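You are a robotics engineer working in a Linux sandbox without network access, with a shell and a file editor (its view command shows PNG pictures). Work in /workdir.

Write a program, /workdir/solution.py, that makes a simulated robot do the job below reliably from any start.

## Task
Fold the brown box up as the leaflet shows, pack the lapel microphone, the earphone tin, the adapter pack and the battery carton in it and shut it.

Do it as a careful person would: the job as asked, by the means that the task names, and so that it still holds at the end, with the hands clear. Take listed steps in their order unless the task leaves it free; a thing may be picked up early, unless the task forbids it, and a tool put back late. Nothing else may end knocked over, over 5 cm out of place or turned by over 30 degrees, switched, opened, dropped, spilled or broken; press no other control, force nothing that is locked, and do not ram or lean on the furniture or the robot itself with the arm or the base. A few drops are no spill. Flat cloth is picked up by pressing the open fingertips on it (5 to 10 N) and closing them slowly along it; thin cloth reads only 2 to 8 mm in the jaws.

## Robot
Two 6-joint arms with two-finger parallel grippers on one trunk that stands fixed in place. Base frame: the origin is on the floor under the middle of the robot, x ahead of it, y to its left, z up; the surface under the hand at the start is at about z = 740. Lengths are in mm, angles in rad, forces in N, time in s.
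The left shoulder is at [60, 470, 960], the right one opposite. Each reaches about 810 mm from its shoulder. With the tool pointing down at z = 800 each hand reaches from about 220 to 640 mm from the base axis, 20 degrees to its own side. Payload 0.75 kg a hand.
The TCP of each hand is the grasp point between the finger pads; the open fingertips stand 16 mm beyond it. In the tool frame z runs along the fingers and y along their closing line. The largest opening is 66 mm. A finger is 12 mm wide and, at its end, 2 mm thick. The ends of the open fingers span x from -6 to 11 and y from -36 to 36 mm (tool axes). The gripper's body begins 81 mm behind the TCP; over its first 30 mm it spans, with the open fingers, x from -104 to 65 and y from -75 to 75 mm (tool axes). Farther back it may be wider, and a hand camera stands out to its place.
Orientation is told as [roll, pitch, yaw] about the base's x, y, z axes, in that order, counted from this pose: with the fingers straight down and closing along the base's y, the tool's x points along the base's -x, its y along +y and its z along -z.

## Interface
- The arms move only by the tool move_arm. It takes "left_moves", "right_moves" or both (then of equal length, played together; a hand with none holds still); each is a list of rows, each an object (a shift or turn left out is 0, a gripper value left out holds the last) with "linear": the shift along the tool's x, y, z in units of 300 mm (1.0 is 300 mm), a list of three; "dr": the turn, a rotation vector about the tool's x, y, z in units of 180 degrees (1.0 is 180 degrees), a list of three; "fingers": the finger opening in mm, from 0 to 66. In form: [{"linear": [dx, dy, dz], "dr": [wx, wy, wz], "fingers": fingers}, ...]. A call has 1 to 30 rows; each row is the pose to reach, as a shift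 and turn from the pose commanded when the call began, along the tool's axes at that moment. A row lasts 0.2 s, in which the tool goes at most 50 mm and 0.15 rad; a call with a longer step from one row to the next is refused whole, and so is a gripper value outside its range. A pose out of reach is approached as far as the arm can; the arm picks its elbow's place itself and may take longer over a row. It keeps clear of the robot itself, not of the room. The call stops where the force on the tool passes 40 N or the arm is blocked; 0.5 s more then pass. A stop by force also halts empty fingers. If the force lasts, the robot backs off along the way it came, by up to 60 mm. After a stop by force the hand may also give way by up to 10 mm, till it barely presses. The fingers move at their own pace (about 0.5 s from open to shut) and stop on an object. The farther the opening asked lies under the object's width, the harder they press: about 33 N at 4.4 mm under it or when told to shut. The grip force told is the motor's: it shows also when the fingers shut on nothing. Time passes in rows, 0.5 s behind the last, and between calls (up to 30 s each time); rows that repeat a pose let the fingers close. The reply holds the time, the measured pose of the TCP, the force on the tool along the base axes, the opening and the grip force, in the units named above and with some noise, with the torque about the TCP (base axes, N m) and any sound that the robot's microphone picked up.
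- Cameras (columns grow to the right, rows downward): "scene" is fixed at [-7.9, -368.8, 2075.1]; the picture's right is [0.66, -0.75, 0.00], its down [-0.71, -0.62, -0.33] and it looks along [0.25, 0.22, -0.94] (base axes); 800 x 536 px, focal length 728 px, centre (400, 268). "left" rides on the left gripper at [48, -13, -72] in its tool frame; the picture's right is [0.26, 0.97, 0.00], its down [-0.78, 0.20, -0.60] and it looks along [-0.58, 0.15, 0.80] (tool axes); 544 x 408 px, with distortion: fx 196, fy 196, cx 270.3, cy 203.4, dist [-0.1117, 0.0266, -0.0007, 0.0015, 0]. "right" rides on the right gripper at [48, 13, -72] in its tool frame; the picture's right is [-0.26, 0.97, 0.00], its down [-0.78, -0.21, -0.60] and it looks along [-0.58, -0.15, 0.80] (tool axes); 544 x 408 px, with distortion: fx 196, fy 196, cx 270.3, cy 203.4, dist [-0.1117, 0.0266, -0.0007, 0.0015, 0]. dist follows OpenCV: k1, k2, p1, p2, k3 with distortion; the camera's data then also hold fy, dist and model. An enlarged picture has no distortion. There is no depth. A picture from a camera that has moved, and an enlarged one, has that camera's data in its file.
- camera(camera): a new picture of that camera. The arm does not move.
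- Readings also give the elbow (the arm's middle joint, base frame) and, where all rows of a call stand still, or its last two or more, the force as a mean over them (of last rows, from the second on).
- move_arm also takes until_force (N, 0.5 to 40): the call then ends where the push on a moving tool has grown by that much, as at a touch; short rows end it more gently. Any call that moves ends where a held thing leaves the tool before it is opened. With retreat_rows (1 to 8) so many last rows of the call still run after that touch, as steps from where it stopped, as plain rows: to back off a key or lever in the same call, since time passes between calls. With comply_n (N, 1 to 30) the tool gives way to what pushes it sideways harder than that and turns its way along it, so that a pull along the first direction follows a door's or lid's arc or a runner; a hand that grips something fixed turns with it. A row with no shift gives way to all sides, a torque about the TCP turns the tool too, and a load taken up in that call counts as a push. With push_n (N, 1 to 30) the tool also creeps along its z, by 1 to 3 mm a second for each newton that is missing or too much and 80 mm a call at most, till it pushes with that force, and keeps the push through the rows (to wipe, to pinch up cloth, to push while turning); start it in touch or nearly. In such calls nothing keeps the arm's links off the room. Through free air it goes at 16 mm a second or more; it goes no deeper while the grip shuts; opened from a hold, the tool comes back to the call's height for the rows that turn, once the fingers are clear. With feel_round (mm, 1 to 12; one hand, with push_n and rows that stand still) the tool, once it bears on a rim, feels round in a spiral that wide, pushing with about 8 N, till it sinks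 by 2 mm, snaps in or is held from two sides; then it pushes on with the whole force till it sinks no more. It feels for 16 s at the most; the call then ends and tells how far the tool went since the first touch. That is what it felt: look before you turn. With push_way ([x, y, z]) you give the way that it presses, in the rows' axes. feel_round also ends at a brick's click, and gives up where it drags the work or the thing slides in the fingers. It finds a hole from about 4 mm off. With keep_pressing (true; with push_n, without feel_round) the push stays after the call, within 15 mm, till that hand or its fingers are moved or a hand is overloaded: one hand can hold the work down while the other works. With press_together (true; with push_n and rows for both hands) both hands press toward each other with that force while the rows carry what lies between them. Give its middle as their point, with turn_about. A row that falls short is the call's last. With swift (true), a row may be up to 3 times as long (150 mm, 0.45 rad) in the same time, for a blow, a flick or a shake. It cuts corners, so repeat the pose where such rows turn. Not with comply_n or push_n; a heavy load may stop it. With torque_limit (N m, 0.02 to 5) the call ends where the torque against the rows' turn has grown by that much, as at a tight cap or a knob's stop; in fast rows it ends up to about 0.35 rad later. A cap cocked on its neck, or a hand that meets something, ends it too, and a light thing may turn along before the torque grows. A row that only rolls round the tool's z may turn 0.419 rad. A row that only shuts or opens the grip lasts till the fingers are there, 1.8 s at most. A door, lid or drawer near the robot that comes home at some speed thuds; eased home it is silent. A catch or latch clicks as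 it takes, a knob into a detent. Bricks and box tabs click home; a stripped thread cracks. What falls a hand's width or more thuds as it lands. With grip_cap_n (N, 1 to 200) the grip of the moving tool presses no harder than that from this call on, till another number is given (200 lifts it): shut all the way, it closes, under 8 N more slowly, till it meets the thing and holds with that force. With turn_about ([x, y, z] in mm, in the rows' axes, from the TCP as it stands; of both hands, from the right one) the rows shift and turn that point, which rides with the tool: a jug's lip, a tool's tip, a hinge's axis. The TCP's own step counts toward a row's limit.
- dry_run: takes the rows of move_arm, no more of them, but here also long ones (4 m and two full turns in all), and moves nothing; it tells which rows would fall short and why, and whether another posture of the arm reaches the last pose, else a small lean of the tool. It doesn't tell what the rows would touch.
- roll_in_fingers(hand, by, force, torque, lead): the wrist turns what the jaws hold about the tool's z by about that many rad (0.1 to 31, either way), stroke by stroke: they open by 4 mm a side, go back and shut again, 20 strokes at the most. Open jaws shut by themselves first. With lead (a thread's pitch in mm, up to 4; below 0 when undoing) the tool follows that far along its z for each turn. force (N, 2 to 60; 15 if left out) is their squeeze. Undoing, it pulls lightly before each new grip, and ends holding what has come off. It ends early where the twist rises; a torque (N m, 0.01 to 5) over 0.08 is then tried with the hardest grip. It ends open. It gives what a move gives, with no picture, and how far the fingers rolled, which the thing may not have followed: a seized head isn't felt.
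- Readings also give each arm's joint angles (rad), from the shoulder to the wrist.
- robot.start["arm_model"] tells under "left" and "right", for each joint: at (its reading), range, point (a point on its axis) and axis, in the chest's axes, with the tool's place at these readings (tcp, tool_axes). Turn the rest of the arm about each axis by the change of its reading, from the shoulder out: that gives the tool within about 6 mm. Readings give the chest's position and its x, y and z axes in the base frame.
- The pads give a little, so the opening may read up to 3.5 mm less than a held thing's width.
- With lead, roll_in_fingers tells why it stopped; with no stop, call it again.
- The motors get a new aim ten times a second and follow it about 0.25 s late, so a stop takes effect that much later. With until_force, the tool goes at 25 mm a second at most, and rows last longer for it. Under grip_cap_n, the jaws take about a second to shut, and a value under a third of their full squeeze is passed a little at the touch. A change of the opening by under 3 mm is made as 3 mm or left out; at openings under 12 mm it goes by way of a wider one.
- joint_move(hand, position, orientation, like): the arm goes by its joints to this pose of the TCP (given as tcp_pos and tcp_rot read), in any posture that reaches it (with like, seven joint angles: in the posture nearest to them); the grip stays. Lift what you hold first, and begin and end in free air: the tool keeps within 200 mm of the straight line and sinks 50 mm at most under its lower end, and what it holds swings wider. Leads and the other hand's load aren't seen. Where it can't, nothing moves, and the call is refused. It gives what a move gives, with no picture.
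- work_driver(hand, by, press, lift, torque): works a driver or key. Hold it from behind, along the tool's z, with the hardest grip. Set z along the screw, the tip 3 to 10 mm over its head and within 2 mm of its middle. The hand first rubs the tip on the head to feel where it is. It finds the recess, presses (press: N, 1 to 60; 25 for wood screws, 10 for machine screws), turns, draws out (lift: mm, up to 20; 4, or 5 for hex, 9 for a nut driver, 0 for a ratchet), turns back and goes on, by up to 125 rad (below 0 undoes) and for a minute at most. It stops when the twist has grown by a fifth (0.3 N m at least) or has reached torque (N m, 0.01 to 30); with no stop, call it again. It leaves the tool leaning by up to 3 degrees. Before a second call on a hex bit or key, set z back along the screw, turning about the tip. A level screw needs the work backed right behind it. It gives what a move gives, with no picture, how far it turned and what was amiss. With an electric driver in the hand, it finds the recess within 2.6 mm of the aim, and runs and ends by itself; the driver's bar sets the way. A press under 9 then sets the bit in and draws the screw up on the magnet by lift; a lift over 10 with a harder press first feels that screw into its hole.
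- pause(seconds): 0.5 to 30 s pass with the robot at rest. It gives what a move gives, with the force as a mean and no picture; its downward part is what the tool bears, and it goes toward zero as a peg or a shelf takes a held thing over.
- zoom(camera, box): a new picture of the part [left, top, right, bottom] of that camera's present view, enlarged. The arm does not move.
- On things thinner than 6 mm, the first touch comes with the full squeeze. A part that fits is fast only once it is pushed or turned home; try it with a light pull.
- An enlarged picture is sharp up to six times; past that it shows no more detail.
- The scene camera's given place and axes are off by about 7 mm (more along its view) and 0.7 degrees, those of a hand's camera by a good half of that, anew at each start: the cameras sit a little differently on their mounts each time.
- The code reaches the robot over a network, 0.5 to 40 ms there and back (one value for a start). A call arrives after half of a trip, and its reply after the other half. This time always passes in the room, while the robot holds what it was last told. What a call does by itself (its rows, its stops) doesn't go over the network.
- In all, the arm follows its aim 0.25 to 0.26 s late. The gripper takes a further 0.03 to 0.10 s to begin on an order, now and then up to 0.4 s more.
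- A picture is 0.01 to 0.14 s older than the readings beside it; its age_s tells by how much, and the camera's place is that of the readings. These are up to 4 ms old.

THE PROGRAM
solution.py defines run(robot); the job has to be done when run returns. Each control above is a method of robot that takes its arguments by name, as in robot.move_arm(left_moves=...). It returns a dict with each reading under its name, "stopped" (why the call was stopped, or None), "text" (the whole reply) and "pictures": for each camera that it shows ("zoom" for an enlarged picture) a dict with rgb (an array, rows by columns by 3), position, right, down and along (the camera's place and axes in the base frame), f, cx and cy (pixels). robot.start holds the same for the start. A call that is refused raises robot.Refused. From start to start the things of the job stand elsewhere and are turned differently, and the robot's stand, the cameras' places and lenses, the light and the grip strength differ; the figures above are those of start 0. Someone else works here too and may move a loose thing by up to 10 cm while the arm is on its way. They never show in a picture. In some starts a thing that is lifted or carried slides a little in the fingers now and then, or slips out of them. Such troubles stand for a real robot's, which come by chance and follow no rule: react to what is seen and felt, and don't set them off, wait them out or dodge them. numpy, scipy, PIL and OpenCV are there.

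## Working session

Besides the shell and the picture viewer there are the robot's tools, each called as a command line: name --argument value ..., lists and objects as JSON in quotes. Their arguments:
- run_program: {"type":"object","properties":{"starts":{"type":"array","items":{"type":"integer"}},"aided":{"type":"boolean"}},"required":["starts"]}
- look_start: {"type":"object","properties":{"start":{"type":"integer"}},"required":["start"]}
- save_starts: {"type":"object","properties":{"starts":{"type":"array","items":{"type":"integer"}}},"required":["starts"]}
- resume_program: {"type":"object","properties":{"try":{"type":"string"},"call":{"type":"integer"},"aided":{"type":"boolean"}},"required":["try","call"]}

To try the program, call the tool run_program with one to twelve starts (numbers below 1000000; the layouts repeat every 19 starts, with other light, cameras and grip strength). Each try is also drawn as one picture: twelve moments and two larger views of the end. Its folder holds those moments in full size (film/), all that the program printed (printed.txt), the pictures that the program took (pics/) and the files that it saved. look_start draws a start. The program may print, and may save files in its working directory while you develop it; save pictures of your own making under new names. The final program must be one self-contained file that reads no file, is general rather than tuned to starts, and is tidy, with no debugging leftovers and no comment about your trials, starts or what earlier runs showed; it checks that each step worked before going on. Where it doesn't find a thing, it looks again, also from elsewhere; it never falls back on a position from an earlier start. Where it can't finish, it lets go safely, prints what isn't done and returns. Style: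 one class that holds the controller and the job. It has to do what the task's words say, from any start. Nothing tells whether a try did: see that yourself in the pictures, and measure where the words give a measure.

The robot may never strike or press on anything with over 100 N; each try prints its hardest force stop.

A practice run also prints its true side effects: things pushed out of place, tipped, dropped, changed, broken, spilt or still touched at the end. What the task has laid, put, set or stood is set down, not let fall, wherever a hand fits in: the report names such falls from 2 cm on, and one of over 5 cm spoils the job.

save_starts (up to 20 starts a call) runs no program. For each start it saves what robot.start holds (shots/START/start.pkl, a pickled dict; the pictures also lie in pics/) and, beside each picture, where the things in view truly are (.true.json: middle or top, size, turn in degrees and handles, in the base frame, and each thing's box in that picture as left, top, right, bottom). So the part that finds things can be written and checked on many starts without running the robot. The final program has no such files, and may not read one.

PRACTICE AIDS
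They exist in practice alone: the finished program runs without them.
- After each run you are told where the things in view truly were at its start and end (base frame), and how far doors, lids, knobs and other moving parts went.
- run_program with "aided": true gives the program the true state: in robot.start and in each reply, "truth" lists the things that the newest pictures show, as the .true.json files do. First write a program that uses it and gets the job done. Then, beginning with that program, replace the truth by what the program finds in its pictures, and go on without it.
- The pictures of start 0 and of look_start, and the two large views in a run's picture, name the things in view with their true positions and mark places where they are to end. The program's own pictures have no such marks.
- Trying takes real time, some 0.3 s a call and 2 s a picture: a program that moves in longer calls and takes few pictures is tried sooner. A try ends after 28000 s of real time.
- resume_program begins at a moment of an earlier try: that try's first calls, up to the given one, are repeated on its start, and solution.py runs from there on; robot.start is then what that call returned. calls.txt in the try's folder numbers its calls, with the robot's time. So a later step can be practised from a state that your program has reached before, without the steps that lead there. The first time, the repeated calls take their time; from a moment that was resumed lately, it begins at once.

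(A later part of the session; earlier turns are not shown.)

```bash
cd /workdir && ls && wc -l src/*.py && cat mk.sh && cat e15.py && cat src/a_geom.py src/b_blank.py
```

```text
__pycache__
an1.py
an10.py
an11.py
an12.py
an13.py
an14.py
an2.py
an3.py
an4.py
an5.py
an6.py
an7.py
an8.py
an9.py
e1.py
e10.py
e11.py
e12.py
e13.py
e14.py
e15.py
e16.py
e2.py
e3.py
e4.py
e5.py
e6.py
e7.py
e8.py
e9.py
last.sh
lib.py
lib0.py
mk.sh
mock.py
mockall.py
notes.sh
outs.sh
pics
rect.py
runs
sheet.py
shots
solution.py
src
srch.py
start0
t1.py
tmp
vis0.py
  174 src/a_geom.py
  212 src/b_blank.py
  269 src/c_core.py
  344 src/d_fold.py
  109 src/dev.py
   29 src/e_goods.py
   96 src/e_lid.py
  139 src/f_job.py
 1372 total
#!/bin/bash
cd /workdir; cat src/[a-c]_*.py $(ls src/[d-g]_*.py 2>/dev/null) src/dev.py $1 > solution.py; cat src/[a-c]_*.py $(ls src/[d-g]_*.py 2>/dev/null) src/dev.py > lib.py; python3 -m py_compile solution.py
def run(robot):
    b=begin(robot)
    try: b.job()
    except GiveUp as e:
        print('GIVEUP',e,b.robot.n); b.back_off()
import re

import cv2
import numpy as np
from scipy.interpolate import interp1d
from scipy.ndimage import gaussian_filter, map_coordinates
from scipy.optimize import least_squares
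from scipy.spatial.transform import Rotation

# ---------------------------------------------------------------- rigid motions

DOWN = np.diag([-1.0, 1.0, -1.0])


def rx(a):
    c, s = np.cos(a), np.sin(a)
    return np.array([[1, 0, 0], [0, c, -s], [0, s, c]])


def ry(a):
    c, s = np.cos(a), np.sin(a)
    return np.array([[c, 0, s], [0, 1, 0], [-s, 0, c]])


def rz(a):
    c, s = np.cos(a), np.sin(a)
    return np.array([[c, -s, 0], [s, c, 0], [0, 0, 1]])


def rotvec(R):
    return Rotation.from_matrix(R).as_rotvec()


def rotmat(w):
    return cv2.Rodrigues(np.asarray(w, float))[0]


def pose(R, p):
    T = np.eye(4)
    T[:3, :3] = R
    T[:3, 3] = p
    return T


def shift(p):
    return pose(np.eye(3), p)


def inv(T):
    return pose(T[:3, :3].T, -T[:3, :3].T @ T[:3, 3])


def carry(T, points):
    return np.asarray(points, float) @ T[:3, :3].T + T[:3, 3]


def unit(v):
    v = np.asarray(v, float)
    return v / np.linalg.norm(v)


def blend(A, B, f):
    turn = rotvec(A[:3, :3].T @ B[:3, :3])
    return pose(A[:3, :3] @ rotmat(f * turn), A[:3, 3] + f * (B[:3, 3] - A[:3, 3]))


def apart(A, B):
    """Distance in mm and angle in rad between two poses."""
    return np.linalg.norm(A[:3, 3] - B[:3, 3]), np.linalg.norm(rotvec(A[:3, :3].T @ B[:3, :3]))


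def nudged(T, x):
    """T shifted by x[:3] and turned by x[3:], a turn counting as mm at a lever of 200 mm."""
    return pose(rotmat(x[3:6] / 200) @ T[:3, :3], T[:3, 3] + x[:3])


def spread(values, along):
    """Values in between those of a list, at fractional indices."""
    return interp1d(np.arange(len(values)), np.asarray(values, float), axis=0)(along)


def yaw_of(T):
    return np.arctan2(T[1, 0], T[0, 0])


# ---------------------------------------------------------------- the arms

HANDS = ("left", "right")
MIRROR = {"left": -1.0, "right": 1.0}
SHOULDER = {"left": np.array([60.0, 470.0, 960.0]), "right": np.array([60.0, -470.0, 960.0])}
UPPER_ARM, FOREARM, WRIST_TO_TCP = np.array([60.0, 0.0, 300.0]), 300.0, 199.7
JOINT_LOW = np.array([-3.05, -1.81, 0.04, -3.05, -1.83, -3.05])
JOINT_HIGH = np.array([3.05, 1.22, 3.10, 3.05, 2.19, 3.05])
TIP = shift([2.5, 0.0, 16.0])          # the middle between the fingertips, from the TCP
HALF_TIP = 5.7                         # half a fingertip's width
FINGER_RAKE = 6.0                      # degrees that a finger's inner face leans back
FINGER = np.array([[x * (HALF_TIP + 0.3 * s), y, -s] for s in np.arange(0, 60, 0.5)      # its edges, from its tip
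                   for x in (-1, 1) for y in (0.105 * s, 2 + 0.443 * s)])
HAND = np.array([[x, s * y, z] for s in (-1, 1) for x, y, z in      # corners of the rail and the cameras, from the fingertips
                 [(-25, 76, -90), (20, 76, -90), (-25, 76, -115), (20, 76, -115), (-107, 25, -119), (-107, 25, -144),
                  (-65, 25, -162), (63, 25, -84), (63, 25, -109)]])
STAND = (180.0, 835.0)                 # x and z of the front top edge of the robot's own stand


def links(hand, q):
    """Pose of the TCP, and a point on each joint's axis with that axis."""
    s, shoulder = MIRROR[hand], SHOULDER[hand]
    R1 = rz(s * q[0])
    elbow = shoulder + R1 @ ry(q[1]) @ UPPER_ARM
    R3 = R1 @ ry(q[1] + q[2])
    wrist = elbow + FOREARM * R3[:, 2]
    R4 = R3 @ rz(s * q[3])
    R6 = R4 @ ry(q[4]) @ rz(s * q[5])
    points = np.array([shoulder, shoulder, elbow, wrist, wrist, wrist])
    axes = np.array([[0, 0, s], R1[:, 1], R1[:, 1], s * R3[:, 2], R4[:, 1], s * R6[:, 2]])
    return pose(R6, wrist + WRIST_TO_TCP * R6[:, 2]), points, axes


def forward(hand, q):
    return links(hand, q)[0]


def inverse(hand, T):
    """Joint angles for a pose of the TCP (elbow up, wrist unflipped), or None out of reach."""
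    s = MIRROR[hand]
    w = T[:3, 3] - WRIST_TO_TCP * T[:3, 2] - SHOULDER[hand]
    upper, crook = np.linalg.norm(UPPER_ARM), np.arctan2(UPPER_ARM[0], UPPER_ARM[2])
    c = (w @ w - upper ** 2 - FOREARM ** 2) / (2 * upper * FOREARM)
    if abs(c) > 1:
        return None
    bend, q1 = np.arccos(c), np.arctan2(w[1], w[0])
    lean = np.arctan2(np.hypot(w[0], w[1]), w[2]) - np.arctan2(FOREARM * np.sin(bend), upper + FOREARM * c)
    M = (rz(q1) @ ry(lean + bend)).T @ T[:3, :3]
    return np.array([s * q1, lean - crook, bend + crook, s * np.arctan2(M[1, 2], M[0, 2]),
                     np.arccos(np.clip(M[2, 2], -1, 1)), s * np.arctan2(M[2, 1], -M[2, 0])])


def jacobian(hand, q):
    """How the fingertips' middle shifts (mm) with each joint (rad)."""
    T, points, axes = links(hand, q)
    return np.cross(axes, (T @ TIP)[:3, 3] - points).T


def lag(hand, q, way):
    """By how much the joints stay behind their aim, from friction (`way` says where each last
    turned, from -1 to 1) and from the arm's weight."""
    reach = np.linalg.norm((links(hand, q)[1][3] - SHOULDER[hand])[:2]) / 500
    friction = np.array([0.12, 0.2 + 0.66 * reach, 0.4, 0.15, 0.18, 0.17])
    return np.radians(way * friction - [0, 1.05 * reach - 0.55, 0, -0.35 * MIRROR[hand], 0.2, 0])


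def ease(hand, tip):
    """How far a pose of the fingertips lies inside the arm's comfortable range; below 0 outside."""
    q = inverse(hand, tip @ inv(TIP))
    if q is None:
        return -30.0 - np.linalg.norm(carry(tip, [0, 0, -WRIST_TO_TCP - TIP[2, 3]]) - SHOULDER[hand]) / 100
    return np.degrees(min((q - JOINT_LOW).min() - 0.12, (JOINT_HIGH - q).min() - 0.12, q[2] - 0.75, q[4] - 0.26))


def aim(lean, heading, roll):
    """Tool axes: the fingers point `lean` degrees off straight down, toward `heading` (degrees
    from +x); with roll 0 they close along y and with roll 90 along x, before the lean."""
    h = np.radians(heading)
    return rotmat(np.radians(lean) * np.array([np.sin(h), -np.cos(h), 0])) @ rz(np.radians(roll)) @ DOWN


def hold(lean_x, lean_y, roll):
    """Tool axes: upright and rolled, then with the fingers leant toward +x and +y (degrees)."""
    z = unit([np.tan(np.radians(lean_x)), np.tan(np.radians(lean_y)), -1])
    level = rz(np.radians(roll))[:, 0]
    y = unit(np.cross(level, z))
    return np.column_stack([np.cross(y, z), y, z])


# ---------------------------------------------------------------- the blank
# Box frame: origin on the table under the middle of the floor panel, x across the blank and away
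# from the robot, y along it toward the lid, z up.

TABLE = 740.0
CARD = 2.8
HALF_OUTLINE = [(76, 355.5), (87.7, 314.8), (93, 314.8), (93, 308), (133.3, 292.2), (133.3, 192.4),
                (122.5, 171.6), (109, 155.3), (99.5, 149.5), (93, 147.6), (93, 141.7), (97, 141.7), (97, 89),
                (100, 89), (100, 145.2), (134.4, 145.2), (143.8, 126), (143.8, 88.8), (145.6, 88.8),
                (145.6, -88.6), (143.8, -88.6), (143.8, -127.2), (134, -147.2), (100, -147.2), (100, -141),
                (94.2, -141), (90.8, -193.3), (70, -193.3), (69, -196.3), (37.5, -196.3), (36.5, -193.3)]
OUTLINE = np.array(HALF_OUTLINE + [(-x, y) for x, y in HALF_OUTLINE[::-1]])


def mirrored(half):
    return half + [(-x, y) for x, y in half[::-1]]


# Each panel: the panel it hangs on, a point of its crease, the way from there to its free edge
# (degrees from +x) and its corners, all as they lie in the flat blank.
PANELS = {
    "floor": (None, (0, 0), 0, mirrored([(96.5, 91.6), (96.5, -91.6)])),
    "front wall": ("floor", (0, -91.6), -90, mirrored([(98, -91.6), (98, -140.5)])),
    "wall top": ("front wall", (0, -140.5), -90, mirrored([(94.2, -140.5), (94, -147.4)])),
    "inner wall": ("wall top", (0, -147.4), -90, mirrored([(94, -147.4), (90.8, -193.3)])),
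    "back wall": ("floor", (0, 91.6), 90, mirrored([(97, 140.5), (97, 91.6)])),
    "lid": ("back wall", (0, 140.5), 90, mirrored([(92.5, 314), (92.5, 140.5)])),
    "flap": ("lid", (0, 314), 90, mirrored([(76, 355.5), (88, 314)])),
}
ENDS = {"near": -1, "far": 1}
for end, s in ENDS.items():
    for name, parent, crease, way, corners in [
            ("side", "floor", (96.5, 0), 90 - 90 * s, [(145.6, 88.6), (145.6, -88.6), (96.5, -88.6), (96.5, 88.6)]),
            ("front ear", end + " side", (122, -88.3), -90, [(143.8, -88.3), (143.8, -127.2), (134, -147.2), (100, -147.2), (100, -88.3)]),
            ("back ear", end + " side", (122, 88.3), 90, [(134.4, 145.2), (143.8, 126), (143.8, 88.3), (100, 88.3), (100, 145.2)]),
            ("wing", "lid", (92, 227), 90 - 90 * s, [(133.3, 292.2), (133.3, 192.4), (122.5, 171.6), (109, 155.3), (99.5, 149.5), (92, 147.6), (92, 308.4)])]:
        PANELS[f"{end} {name}"] = (parent, (s * crease[0], crease[1]), way, [(s * x, y) for x, y in corners[::s]])


def crease_of(panel):
    """A crease's frame in the flat blank: x toward the free edge, y along the crease, z up."""
    _, point, way, _ = PANELS[panel]
    return pose(rz(np.radians(way)), [*point, CARD / 2])


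def width_of(panel):
    """From a panel's crease to its free edge."""
    return carry(inv(crease_of(panel)), [(x, y, 0) for x, y in PANELS[panel][3]])[:, 0].max()


def folded(angles):
    """For each panel, the motion from the flat blank to where these fold angles (degrees) put it."""
    motions = {"floor": np.eye(4)}
    for panel, (parent, *_) in PANELS.items():
        if parent:
            crease = crease_of(panel)
            motions[panel] = motions[parent] @ crease @ pose(ry(-np.radians(angles[panel])), 0) @ inv(crease)
    return motions


def outline_samples(step=5.0):
    """Points along the flat blank's rim (box frame) with their outward normals."""
    points, normals = [], []
    for a, b in zip(OUTLINE, np.roll(OUTLINE, -1, 0)):
        length = np.linalg.norm(b - a)
        in_slit = a[0] == b[0] and 96 < abs(a[0]) < 101
        if length > 10 and not in_slit:
            t = (b - a) / length
            for f in np.linspace(3, length - 3, max(int(length / step), 2)):
                points.append([*(a + t * f), 0.0])
                normals.append([-t[1], t[0], 0.0])
    return np.array(points), np.array(normals)


# ---------------------------------------------------------------- pictures


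def camera_pose(picture):
    u, _, vt = np.linalg.svd(np.column_stack([picture["right"], picture["down"], picture["along"]]))
    return pose(u @ vt, picture["position"])


def project(picture, camera, points):
    d = (points - camera[:3, 3]) @ camera[:3, :3]
    z = np.maximum(d[..., 2], 1e-3)
    x, y = d[..., 0] / z, d[..., 1] / z
    if "dist" in picture:
        k1, k2, p1, p2, k3 = picture["dist"]
        r = np.minimum(x * x + y * y, 9)
        g = 1 + r * (k1 + r * (k2 + r * k3))
        x, y = x * g + 2 * p1 * x * y + p2 * (r + 2 * x * x), y * g + p1 * (r + 2 * y * y) + 2 * p2 * x * y
    return np.stack([picture["cx"] + picture["f"] * x, picture["cy"] + picture.get("fy", picture["f"]) * y], -1)


def sample(image, pixels):
    return map_coordinates(image, [pixels[..., 1] - 0.5, pixels[..., 0] - 0.5], order=1, mode="nearest")


def from_above(picture, camera, frame, xs, ys):
    """The picture laid on the xy plane of `frame`: row i is xs[i], column j is ys[j]."""
    x, y = np.meshgrid(xs, ys, indexing="ij")
    px = project(picture, camera, carry(frame, np.stack([x, y, 0 * x], -1))).astype(np.float32) - 0.5
    return cv2.remap(picture["rgb"], px[..., 0], px[..., 1], cv2.INTER_LINEAR)


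def warmth(rgb):
    """Red against blue, whatever the brightness: about 0.3 on the card and 0 on the table."""
    a = rgb.astype(np.float32)
    return (a[..., 0] - a[..., 2]) / (a[..., 0] + a[..., 2] + 25)


def search_blank(picture, camera):
    """Coarse pose of the flat blank on the table, and how well it matches (1 is perfect)."""
    cell = 4.0
    xs, ys = np.arange(-100, 1100, cell), np.arange(-700, 800, cell)
    top = from_above(picture, camera, shift([0, 0, TABLE + CARD]), xs, ys)
    warm = warmth(top)
    lit = top.mean(2) > 45
    warm -= np.median(warm[lit & (abs(xs - 500) < 250)[:, None] & (abs(ys) < 450)[None]].clip(max=0.12))
    score = (np.clip((warm - 0.09) / 0.04, -1, 1) * np.where(lit, 1, 0.3)).astype(np.float32)
    best, mid = (-np.inf,), 100
    for yaw in np.radians(np.arange(-50, 51, 2)):
        shape = np.zeros((2 * mid + 1, 2 * mid + 1), np.uint8)
        cv2.fillPoly(shape, [np.round((OUTLINE @ rz(yaw)[:2, :2].T)[:, ::-1] / cell + mid).astype(np.int32)], 1)
        ring = cv2.dilate(shape, np.ones((9, 9), np.uint8)) - shape
        match = cv2.matchTemplate(score, (shape / shape.sum() - ring / ring.sum()).astype(np.float32), cv2.TM_CCORR)
        i, j = np.unravel_index(match.argmax(), match.shape)
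        best = max(best, (match[i, j] / 2, yaw, xs[i + mid], ys[j + mid]))
    return pose(rz(best[1]), [best[2], best[3], TABLE]), best[0]


def fit_rim(picture, camera, reaches=(24, 16, 10, 6, 4, 3, 3)):
    """Refines a camera's pose in the box frame on the flat blank's rim. Gives the pose, its
    covariance and the number of rim points that agree, or None."""
    points, normals = outline_samples()
    rgb = picture["rgb"].astype(np.float32)
    brown, light = gaussian_filter(rgb[..., 0] - rgb[..., 2], 0.6), rgb.mean(2)
    height, width = light.shape
    x = np.zeros(6)
    for reach in reaches:
        T = nudged(camera, x)
        facing = ((T[:3, 3] - points) * normals).sum(1) > 0
        rim = points + np.outer(np.where(facing, 0, CARD), [0, 0, 1])
        px = project(picture, T, rim)
        along = project(picture, T, rim + np.cross(normals, [0, 0, 1])) - px
        n = np.c_[-along[:, 1], along[:, 0]] / (np.linalg.norm(along, axis=1)[:, None] + 1e-9)
        n *= np.sign(((project(picture, T, rim + normals) - px) * n).sum(1))[:, None]
        steps = np.arange(-reach - 3, reach + 3.01, 0.5)
        line = px[:, None] + steps[None, :, None] * n[:, None]
        b, lum = sample(brown, line), sample(light, line)
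        fall = (b[:, :-4] - b[:, 4:])[:, 4:-4]
        i, k = np.arange(len(px)), np.clip(fall.argmax(1), 1, fall.shape[1] - 2)
        before, peak, after = fall[i, k - 1], fall[i, k], fall[i, k + 1]
        offset = steps[k + 6] + 0.5 * np.clip(0.5 * (before - after) / np.minimum(before - 2 * peak + after, -1e-6), -1, 1)
        ok = (px > 4).all(1) & (px < [width - 4, height - 4]).all(1) & ((rim - T[:3, 3]) @ T[:3, 2] > 20)
        ok &= (peak > 8) & (lum[i, k + 12] > 0.55 * lum[i, k]) & (b[i, k + 12] < b[i, k] - 0.2 * lum[i, k])
        if ok.sum() < 30:
            return None
        seen = (px + offset[:, None] * n)[ok]
        fit = least_squares(lambda x: np.r_[((project(picture, nudged(camera, x), rim[ok]) - seen) * n[ok]).sum(1), 0.01 * x],
                            x, loss="cauchy", f_scale=max(reach / 8, 0.4))
        x = fit.x
    agree = int((abs(fit.fun[:-6]) < 0.8).sum())
    if agree < 0.75 * ok.sum():
        return None
    return nudged(camera, x), 0.25 * np.linalg.inv(fit.jac.T @ fit.jac), agree


FINGER_ENDS = [np.array([[-2.8, s * 33.2, 16], [8.4, s * 33.2, 16], [8.4, s * 35, 16]]) for s in (1, -1)]


def fingertip_bounds(pictures, mount):
    """For each open fingertip in a hand camera's view: some directions, and how far it reaches along them."""
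    light = np.sort([p["rgb"].mean(2) for p in pictures], axis=0)[-2].astype(np.float32)
    fine = cv2.resize(light, None, fx=4, fy=4, interpolation=cv2.INTER_CUBIC)
    rows, columns = np.indices(fine.shape)
    bounds = []
    for end in FINGER_ENDS:
        middle = end.mean(0)
        tip, root = project(pictures[0], mount, np.array([middle, middle * [1, 1.1, 0]]))
        near = np.hypot(columns / 4 - tip[0], rows / 4 - tip[1]) < 30
        dark = near & (fine < np.percentile(fine[near], [4, 80]).mean())
        _, labels, stats, _ = cv2.connectedComponentsWithStats(dark.astype(np.uint8))
        finger = labels == 1 + stats[1:, cv2.CC_STAT_AREA].argmax()
        ways = np.array([rz(a)[:2, :2] @ unit(tip - root) for a in np.radians([-50, -25, 0, 25, 50])])
        bounds.append((ways, ((np.c_[columns[finger], rows[finger]] + 0.5) / 4 @ ways.T).max(0)))
    return bounds



def free_strip(picture, camera, box):
    """Where the table begins in front of the flat blank and where the leaflet's stand begins behind it (base x)."""
    cell = 2.0
    xs, ys = np.arange(120, 900, cell), np.arange(-420, 420, cell)
    light = np.log(from_above(picture, camera, shift([0, 0, TABLE]), xs, ys).mean(2) + 12)
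    blank = np.zeros(light.shape, np.uint8)
    corners = carry(box, np.c_[OUTLINE, 0 * OUTLINE[:, 0]])
    cv2.fillPoly(blank, [np.round((corners[:, 1::-1] - [ys[0], xs[0]]) / cell).astype(np.int32)], 1)
    rise = gaussian_filter(light, (1, 3), order=(1, 0)) * (cv2.dilate(blank, np.ones((7, 7), np.uint8)) == 0)

    def lines(image, starts, span, slopes):
        y = np.arange(*span, 6.0)
        x = starts[:, None, None] + np.outer(slopes, y)
        return map_coordinates(image, [(x - xs[0]) / cell, (0 * x + y - ys[0]) / cell], order=1)

    starts = np.arange(160, box[0, 3] - 60, cell)
    edge = starts[lines(rise, starts, (-410, 410), np.linspace(-0.04, 0.04, 9)).mean(2).max(1).argmax()]
    starts, slopes = np.arange(box[0, 3] + 130, 820, cell), np.linspace(-0.36, 0.36, 73)
    strength = np.percentile(lines(abs(rise), starts, (-120, 170), slopes), 35, axis=2)
    first = np.argmax(strength.max(1) > 0.4 * strength.max())
    i, j = np.unravel_index(strength[first:first + 5].argmax(), (5, len(slopes)))
    return edge, (starts[first + i], slopes[j])
```

```bash
cd /workdir && cat src/c_core.py
```

```text
# ---------------------------------------------------------------- the controller and the job

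JOINT_STIFFNESS = np.array([90.0, 250.0, 230.0, 45.0, 140.0, 15.0]) * 1000      # N mm a rad
JOINT_ERROR = np.radians([1.2, 0.4, 0.5, 2.0, 1.5, 1.2])
MOUNT_ERROR = np.array([3.0, 3.0, 6.0, 2.5, 2.5, 2.5])
FRONT = ("front wall", "wall top", "inner wall")
ROLL = [(62, 55, 16), (72, 66, 18), (78, 78, 20), (82, 90, 30), (84, 90, 45), (86, 90, 60), (88, 90, 75)]
GOODS = {"earphone tin": ((49, 49, 20), (34, 50)), "battery carton": ((56, 32, 18), (-36, 46)),
         "lapel microphone": ((82, 46, 21), (34, -26)), "adapter pack": ((74, 36, 20), (-36, -29))}
PARKED = {hand: pose(aim(0, 0, 0), [300, -520 * MIRROR[hand], 1000]) for hand in HANDS}


class GiveUp(Exception):
    """A step that can't be done."""


class Upset(Exception):
    """Something is not as the step under way took it to be."""


class BoxPacker:
    def __init__(self, robot):
        self.robot = robot
        self.reply = robot.start
        self.scene = {k: v for k, v in robot.start["pictures"]["scene"].items() if k != "rgb"}
        self.scene_camera = camera_pose(self.scene)
        self.command = {h: self.read_pose(h) for h in HANDS}
        self.wanted = {h: self.read_joints(h) for h in HANDS}
        self.trim = {h: np.zeros(3) for h in HANDS}
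        self.way = {h: np.zeros(6) for h in HANDS}
        self.push = {h: np.zeros(3) for h in HANDS}
        self.zero = {h: np.zeros(6) for h in HANDS}
        self.mount = {h: inv(self.read_pose(h)) @ camera_pose(robot.start["pictures"][h]) for h in HANDS}
        self.told_mount = dict(self.mount)
        self.holder = None
        self.carrying = False
        self.sounds = ""
        self.box = None
        self.leaflet = None
        self.goods = {}
        self.angle = {panel: 0.0 for panel in PANELS if panel != "floor"}

    # -------- readings

    def take(self, reply):
        self.reply = reply
        self.sounds += str(reply.get("heard", ""))

    def read_pose(self, hand):
        roll, pitch, yaw = self.reply[hand + "_tcp_rot"]
        return pose(rz(yaw) @ ry(pitch) @ rx(roll) @ DOWN, self.reply[hand + "_tcp_pos"])

    def read_joints(self, hand):
        told = np.delete(self.reply[hand + "_joint angles"], 2)
        finer = inverse(hand, self.read_pose(hand))
        return finer if finer is not None and abs(finer - told).max() < 0.01 else told

    def tip(self, hand):
        """Where the fingertips truly are."""
        return forward(hand, self.read_joints(hand) + self.zero[hand]) @ TIP

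    def target(self, hand):
        """Where the fingertips were last sent."""
        return forward(hand, self.wanted[hand] + self.zero[hand]) @ TIP

    def joints_for(self, hand, tip):
        q = inverse(hand, tip @ inv(TIP))
        if q is None or (q - self.zero[hand] < JOINT_LOW).any() or (q - self.zero[hand] > JOINT_HIGH).any():
            raise GiveUp(f"the {hand} hand can't reach {tip[:3, 3].round()}")
        return q - self.zero[hand]

    # -------- moving

    def send(self, joints, fingers=None, push=None, **options):
        """Plays lists of joint angles. Each joint is led by its lag and by what it
        takes for the fingertips to push with the force given. Openings and forces are given for
        each row or once for all; a force given once is taken up evenly."""
        count = max(len(qs) for qs in joints.values())
        forces = {}
        for hand in joints:
            force = np.asarray((push or {}).get(hand, self.push[hand]), float)
            forces[hand] = force if force.ndim == 2 else np.linspace(self.push[hand], force, count + 1)[1:]
        if self.holder and self.holder not in joints:
            forces[self.holder] = [0, 0, self.push[self.holder][2]] - sum(forces.values()) * [1, 1, 0]
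            joints = {**joints, self.holder: [self.wanted[self.holder]]}
        rows = [{} for _ in range(count)]
        for hand, qs in joints.items():
            openings = np.broadcast_to((fingers or {}).get(hand), count)
            for row, q, force, opening in zip(rows, list(qs) + [qs[-1]] * count, forces[hand], openings):
                self.way[hand] = np.clip(self.way[hand] + (q - self.wanted[hand]) / np.radians(0.1), -1, 1)
                self.wanted[hand], self.push[hand] = q, force
                lead = lag(hand, q, self.way[hand]) + force @ jacobian(hand, q) / JOINT_STIFFNESS
                row[hand] = (shift(self.trim[hand]) @ forward(hand, q + lead), opening)
        return self.play(rows, options)

    def play(self, rows, options):
        """Plays rows that give a pose and an opening for each moving hand. Card that slides out of
        the jaws stops a call as a lost load does; the rows then go on."""
        while rows:
            steps, last = [], self.command
            for i, row in enumerate(rows):
                parts = int(max(max(np.divide(apart(last[h], T), (49, 0.145))) for h, (T, _) in row.items())) + 1
                steps += [(i + (k + 1) // parts, {h: (blend(last[h], T, (k + 1) / parts), opening) for h, (T, opening) in row.items()})
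                          for k in range(parts)]
                last = {h: T for h, (T, _) in row.items()}
            steps, call = steps[:20], {h + "_moves": [] for h in rows[0]}
            for _, row in steps:
                for hand, (T, opening) in row.items():
                    step = inv(self.command[hand]) @ T
                    call[hand + "_moves"].append({"linear": (step[:3, 3] / 300).tolist(), "dr": (rotvec(step[:3, :3]) / np.pi).tolist(),
                                                  **({} if opening is None else {"fingers": float(opening)})})
            self.take(self.robot.move_arm(**call, **options))
            stop = self.reply["stopped"] or ("out of reach" if "out of reach" in self.reply["text"] else "")
            if not stop:
                self.command = {**self.command, **{h: T for h, (T, _) in steps[-1][1].items()}}
                rows = rows[steps[-1][0]:]
                continue
            self.stop_note()
            self.command = {h: self.read_pose(h) for h in HANDS}
            if "left the tool" in stop and not self.carrying:
                rows = rows[steps[int(re.search(r"row (\d+)", stop).group(1)) - 1][0]:] or rows[-1:]
                continue
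            for hand in set(HANDS) - {self.holder}:
                self.wanted[hand] = self.read_joints(hand)
                self.push[hand], self.trim[hand], self.way[hand] = np.zeros(3), np.zeros(3), np.zeros(6)
            return False
        return True

    def swing(self, fingers=None, **tips):
        """Takes hands to poses by the shortest turn of their joints."""
        ends = {h: self.joints_for(h, T) for h, T in tips.items()}
        self.trim.update({h: np.zeros(3) for h in tips})
        count = max(int(max(abs(q - self.wanted[h]) / [0.07, 0.07, 0.09, 0.13, 0.13, 0.14])) + 1 for h, q in ends.items())
        return self.send({h: np.linspace(self.wanted[h], q, count + 1)[1:] for h, q in ends.items()}, fingers)

    def glide(self, speed=100.0, fingers=None, push=None, **paths):
        """Takes hands through poses along straight lines, at `speed` mm a second. Openings and
        forces may be given for each pose."""
        paths = {h: [self.target(h)] + (p if isinstance(p, list) else [p]) for h, p in paths.items()}
        joints, along = {h: [] for h in paths}, []
        for i in range(len(next(iter(paths.values()))) - 1):
            gaps = [apart(p[i], p[i + 1]) for p in paths.values()]
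            count = int(max(max(mm, 120 * rad) for mm, rad in gaps) / (0.2 * speed)) + 1
            along += [i + (k + 1) / count for k in range(count)]
            for h, p in paths.items():
                joints[h] += [self.joints_for(h, blend(p[i], p[i + 1], (k + 1) / count)) for k in range(count)]
        fingers = {h: spread([w[0], *w], along) if np.ndim(w) else w for h, w in (fingers or {}).items()}
        push = {h: spread([self.push[h], *f], along) if np.ndim(f) == 2 else f for h, f in (push or {}).items()}
        return self.send(joints, fingers, push)

    def lean_on(self, **forces):
        """Changes the force (N, base axes) with which hands push where they are."""
        return self.send({h: [self.wanted[h]] * 3 for h in forces}, push=forces)

    def settle(self, *hands, within=0.8, tries=4):
        """Corrects the command of hands in free air till they are where they were sent."""
        for _ in range(tries):
            off = [h for h in hands if apart(self.tip(h), self.target(h))[0] > within]
            if not off:
                return
            for h in off:
                miss = (self.target(h) - self.tip(h))[:3, 3]
                turn = self.joints_for(h, shift(miss) @ self.target(h)) - self.wanted[h]
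                self.way[h] = np.clip(self.way[h] + turn / np.radians(0.1), -1, 1)
                self.trim[h] = self.trim[h] + miss
            self.send({h: [self.wanted[h]] for h in off})

    def firmer(self, hand, limit, axes=1):
        """The push, up to `limit` N, that would take a hand under a load to where it was sent."""
        J, miss = jacobian(hand, self.wanted[hand]), (self.target(hand) - self.tip(hand))[:3, 3] * axes
        force = self.push[hand] + 0.9 * np.linalg.solve(J / JOINT_STIFFNESS @ J.T + 0.15 * np.eye(3), miss)
        return force * limit / max(np.linalg.norm(force), limit)

    def follow(self, hand, poses, openings=None, limit=11.0):
        """Takes a hand through poses against a load, pushing harder where it falls behind."""
        for i, T in enumerate(poses):
            self.glide(40, openings and {hand: [openings[i]]}, {hand: self.firmer(hand, limit)}, **{hand: T})
            self.note(hand, f"f{i} {self.push[hand].round()}", self.frame)

    def insist(self, hand, limit=11.0, within=2.5, tries=3):
        """Pushes on till a hand under a load is where it was sent."""
        for _ in range(tries):
            if apart(self.tip(hand), self.target(hand))[0] > within:
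                self.lean_on(**{hand: self.firmer(hand, limit)})
                self.note(hand, f"insist {self.push[hand].round()}", self.frame)

    def grip(self, hand, opening, **options):
        self.send({hand: [self.wanted[hand]] * 3}, {hand: opening}, **options)
        return self.reply[hand + "_gripper_width"]

    # -------- looking

    def look(self, hand):
        """A hand camera's picture, and the joint angles it was taken at."""
        picture = self.robot.camera(camera=hand)["pictures"][hand]
        return picture, inverse(hand, camera_pose(picture) @ inv(self.told_mount[hand]))

    def look_down(self, centre, width):
        """The scene camera's view of `width` mm round a place."""
        x, y = project(self.scene, self.scene_camera, np.asarray(centre, float))
        half = min(width * self.scene["f"] / np.linalg.norm(centre - self.scene_camera[:3, 3]) / 2, 400)
        x, y = np.clip(x, half, 800 - half), np.clip(y, 0.67 * half, 536 - 0.67 * half)
        box = [float(v) for v in (x - half, y - 0.67 * half, x + half, y + 0.67 * half)]
        return self.robot.zoom(camera="scene", box=box)["pictures"]["zoom"]

    def find_blank(self):
        self.swing(fingers={h: 66 for h in HANDS}, **PARKED)
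        picture = self.robot.camera(camera="scene")["pictures"]["scene"]
        self.box, match = search_blank(picture, self.scene_camera)
        print("blank", self.box[:3, 3], np.degrees(yaw_of(self.box)), match)

    def calibrate(self):
        """Looks at the flat blank with all cameras and works out where it lies, where the cameras
        truly sit and by how much each joint's reading is off."""
        close = self.look_down(carry(self.box, [0, 80, 0]), 900)
        scene_fit = fit_rim(close, inv(self.box) @ self.scene_camera)
        views, bounds = [], {}
        spots = {"left": [(-90, 60, 110, 20, -40, -40), (-60, 170, 80, 5, -40, 35), (-40, 60, 120, 20, -80, -120),
                          (-80, 0, 70, 30, -30, -80), (-70, 230, 130, 15, -100, -60), (-110, 110, 130, 25, 0, 10)],
                 "right": [(-90, -70, 110, 20, 40, 40), (-70, -110, 80, 10, 40, -30), (-30, -90, 120, 20, 80, 120),
                           (-80, 0, 70, 35, 30, 80), (-60, -170, 130, 15, 90, 60), (-120, -60, 130, 25, 10, -10)]}
        for hand in HANDS:
            pictures = []
            for x, y, z, lean, heading, roll in spots[hand]:
                self.swing(**{hand: self.within_reach(hand, pose(aim(lean, heading, roll), carry(self.box, [x, y, z])))})
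                picture, q = self.look(hand)
                pictures.append(picture)
                fit = fit_rim(picture, inv(self.box) @ forward(hand, q) @ self.told_mount[hand])
                print(hand, None if fit is None else (fit[2], np.sqrt(fit[1].diagonal()).max().round(1)), end="; ")
                if fit is not None:
                    views.append((hand, q, fit[0], np.linalg.cholesky(np.linalg.inv(fit[1] + 0.3 * np.eye(6))).T))
            bounds[hand] = (pictures[0], fingertip_bounds(pictures, self.told_mount[hand]))
            self.swing(**{hand: PARKED[hand]})

        def unpack(x):
            box = pose(rz(x[2] / 200) @ self.box[:3, :3], self.box[:3, 3] + [x[0], x[1], 0])
            zero = {h: x[3 + 12 * i:9 + 12 * i] * JOINT_ERROR for i, h in enumerate(HANDS)}
            mount = {h: self.told_mount[h] @ nudged(np.eye(4), x[9 + 12 * i:15 + 12 * i] * MOUNT_ERROR)
                     for i, h in enumerate(HANDS)}
            return box, zero, mount

        def misses(x):
            box, zero, mount = unpack(x)
            out = [x[:3] / 20, x[3:]]
            for hand, q, seen, weight in views:
                T = inv(box) @ forward(hand, q + zero[hand]) @ mount[hand]
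                out.append(weight @ np.r_[T[:3, 3] - seen[:3, 3], 200 * rotvec(T[:3, :3] @ seen[:3, :3].T)])
            for hand, (picture, found) in bounds.items():
                for end, (ways, reach) in zip(FINGER_ENDS, found):
                    out.append((project(picture, mount[hand], end) @ ways.T).max(0) - reach)
            return np.concatenate(out)

        fit = least_squares(misses, np.zeros(27), loss="soft_l1", f_scale=2.0)
        self.box, self.zero, self.mount = unpack(fit.x)
        print("\ncal rms", fit.fun[27:-20].std().round(2), "fingers", fit.fun[-20:].round(1), "box", self.box[:3, 3], np.degrees(yaw_of(self.box)).round(2))
        print({h: np.degrees(z).round(1) for h, z in self.zero.items()}, (fit.x[9:15] * MOUNT_ERROR).round(1), (fit.x[21:27] * MOUNT_ERROR).round(1))
        if scene_fit is not None:
            self.scene_camera = self.box @ scene_fit[0]

    def within_reach(self, hand, tip):
        """The pose, leant away from the shoulder if it would else need a nearly straight arm."""
        out = tip[:3, 3] - SHOULDER[hand]
        more = rotmat(np.radians(1) * unit([out[1], -out[0], 0]))
        for _ in range(45):
            if np.linalg.norm(carry(tip, [0, 0, -WRIST_TO_TCP - TIP[2, 3]]) - SHOULDER[hand]) < 580:
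                break
            tip = pose(more @ tip[:3, :3], tip[:3, 3])
        return tip
```

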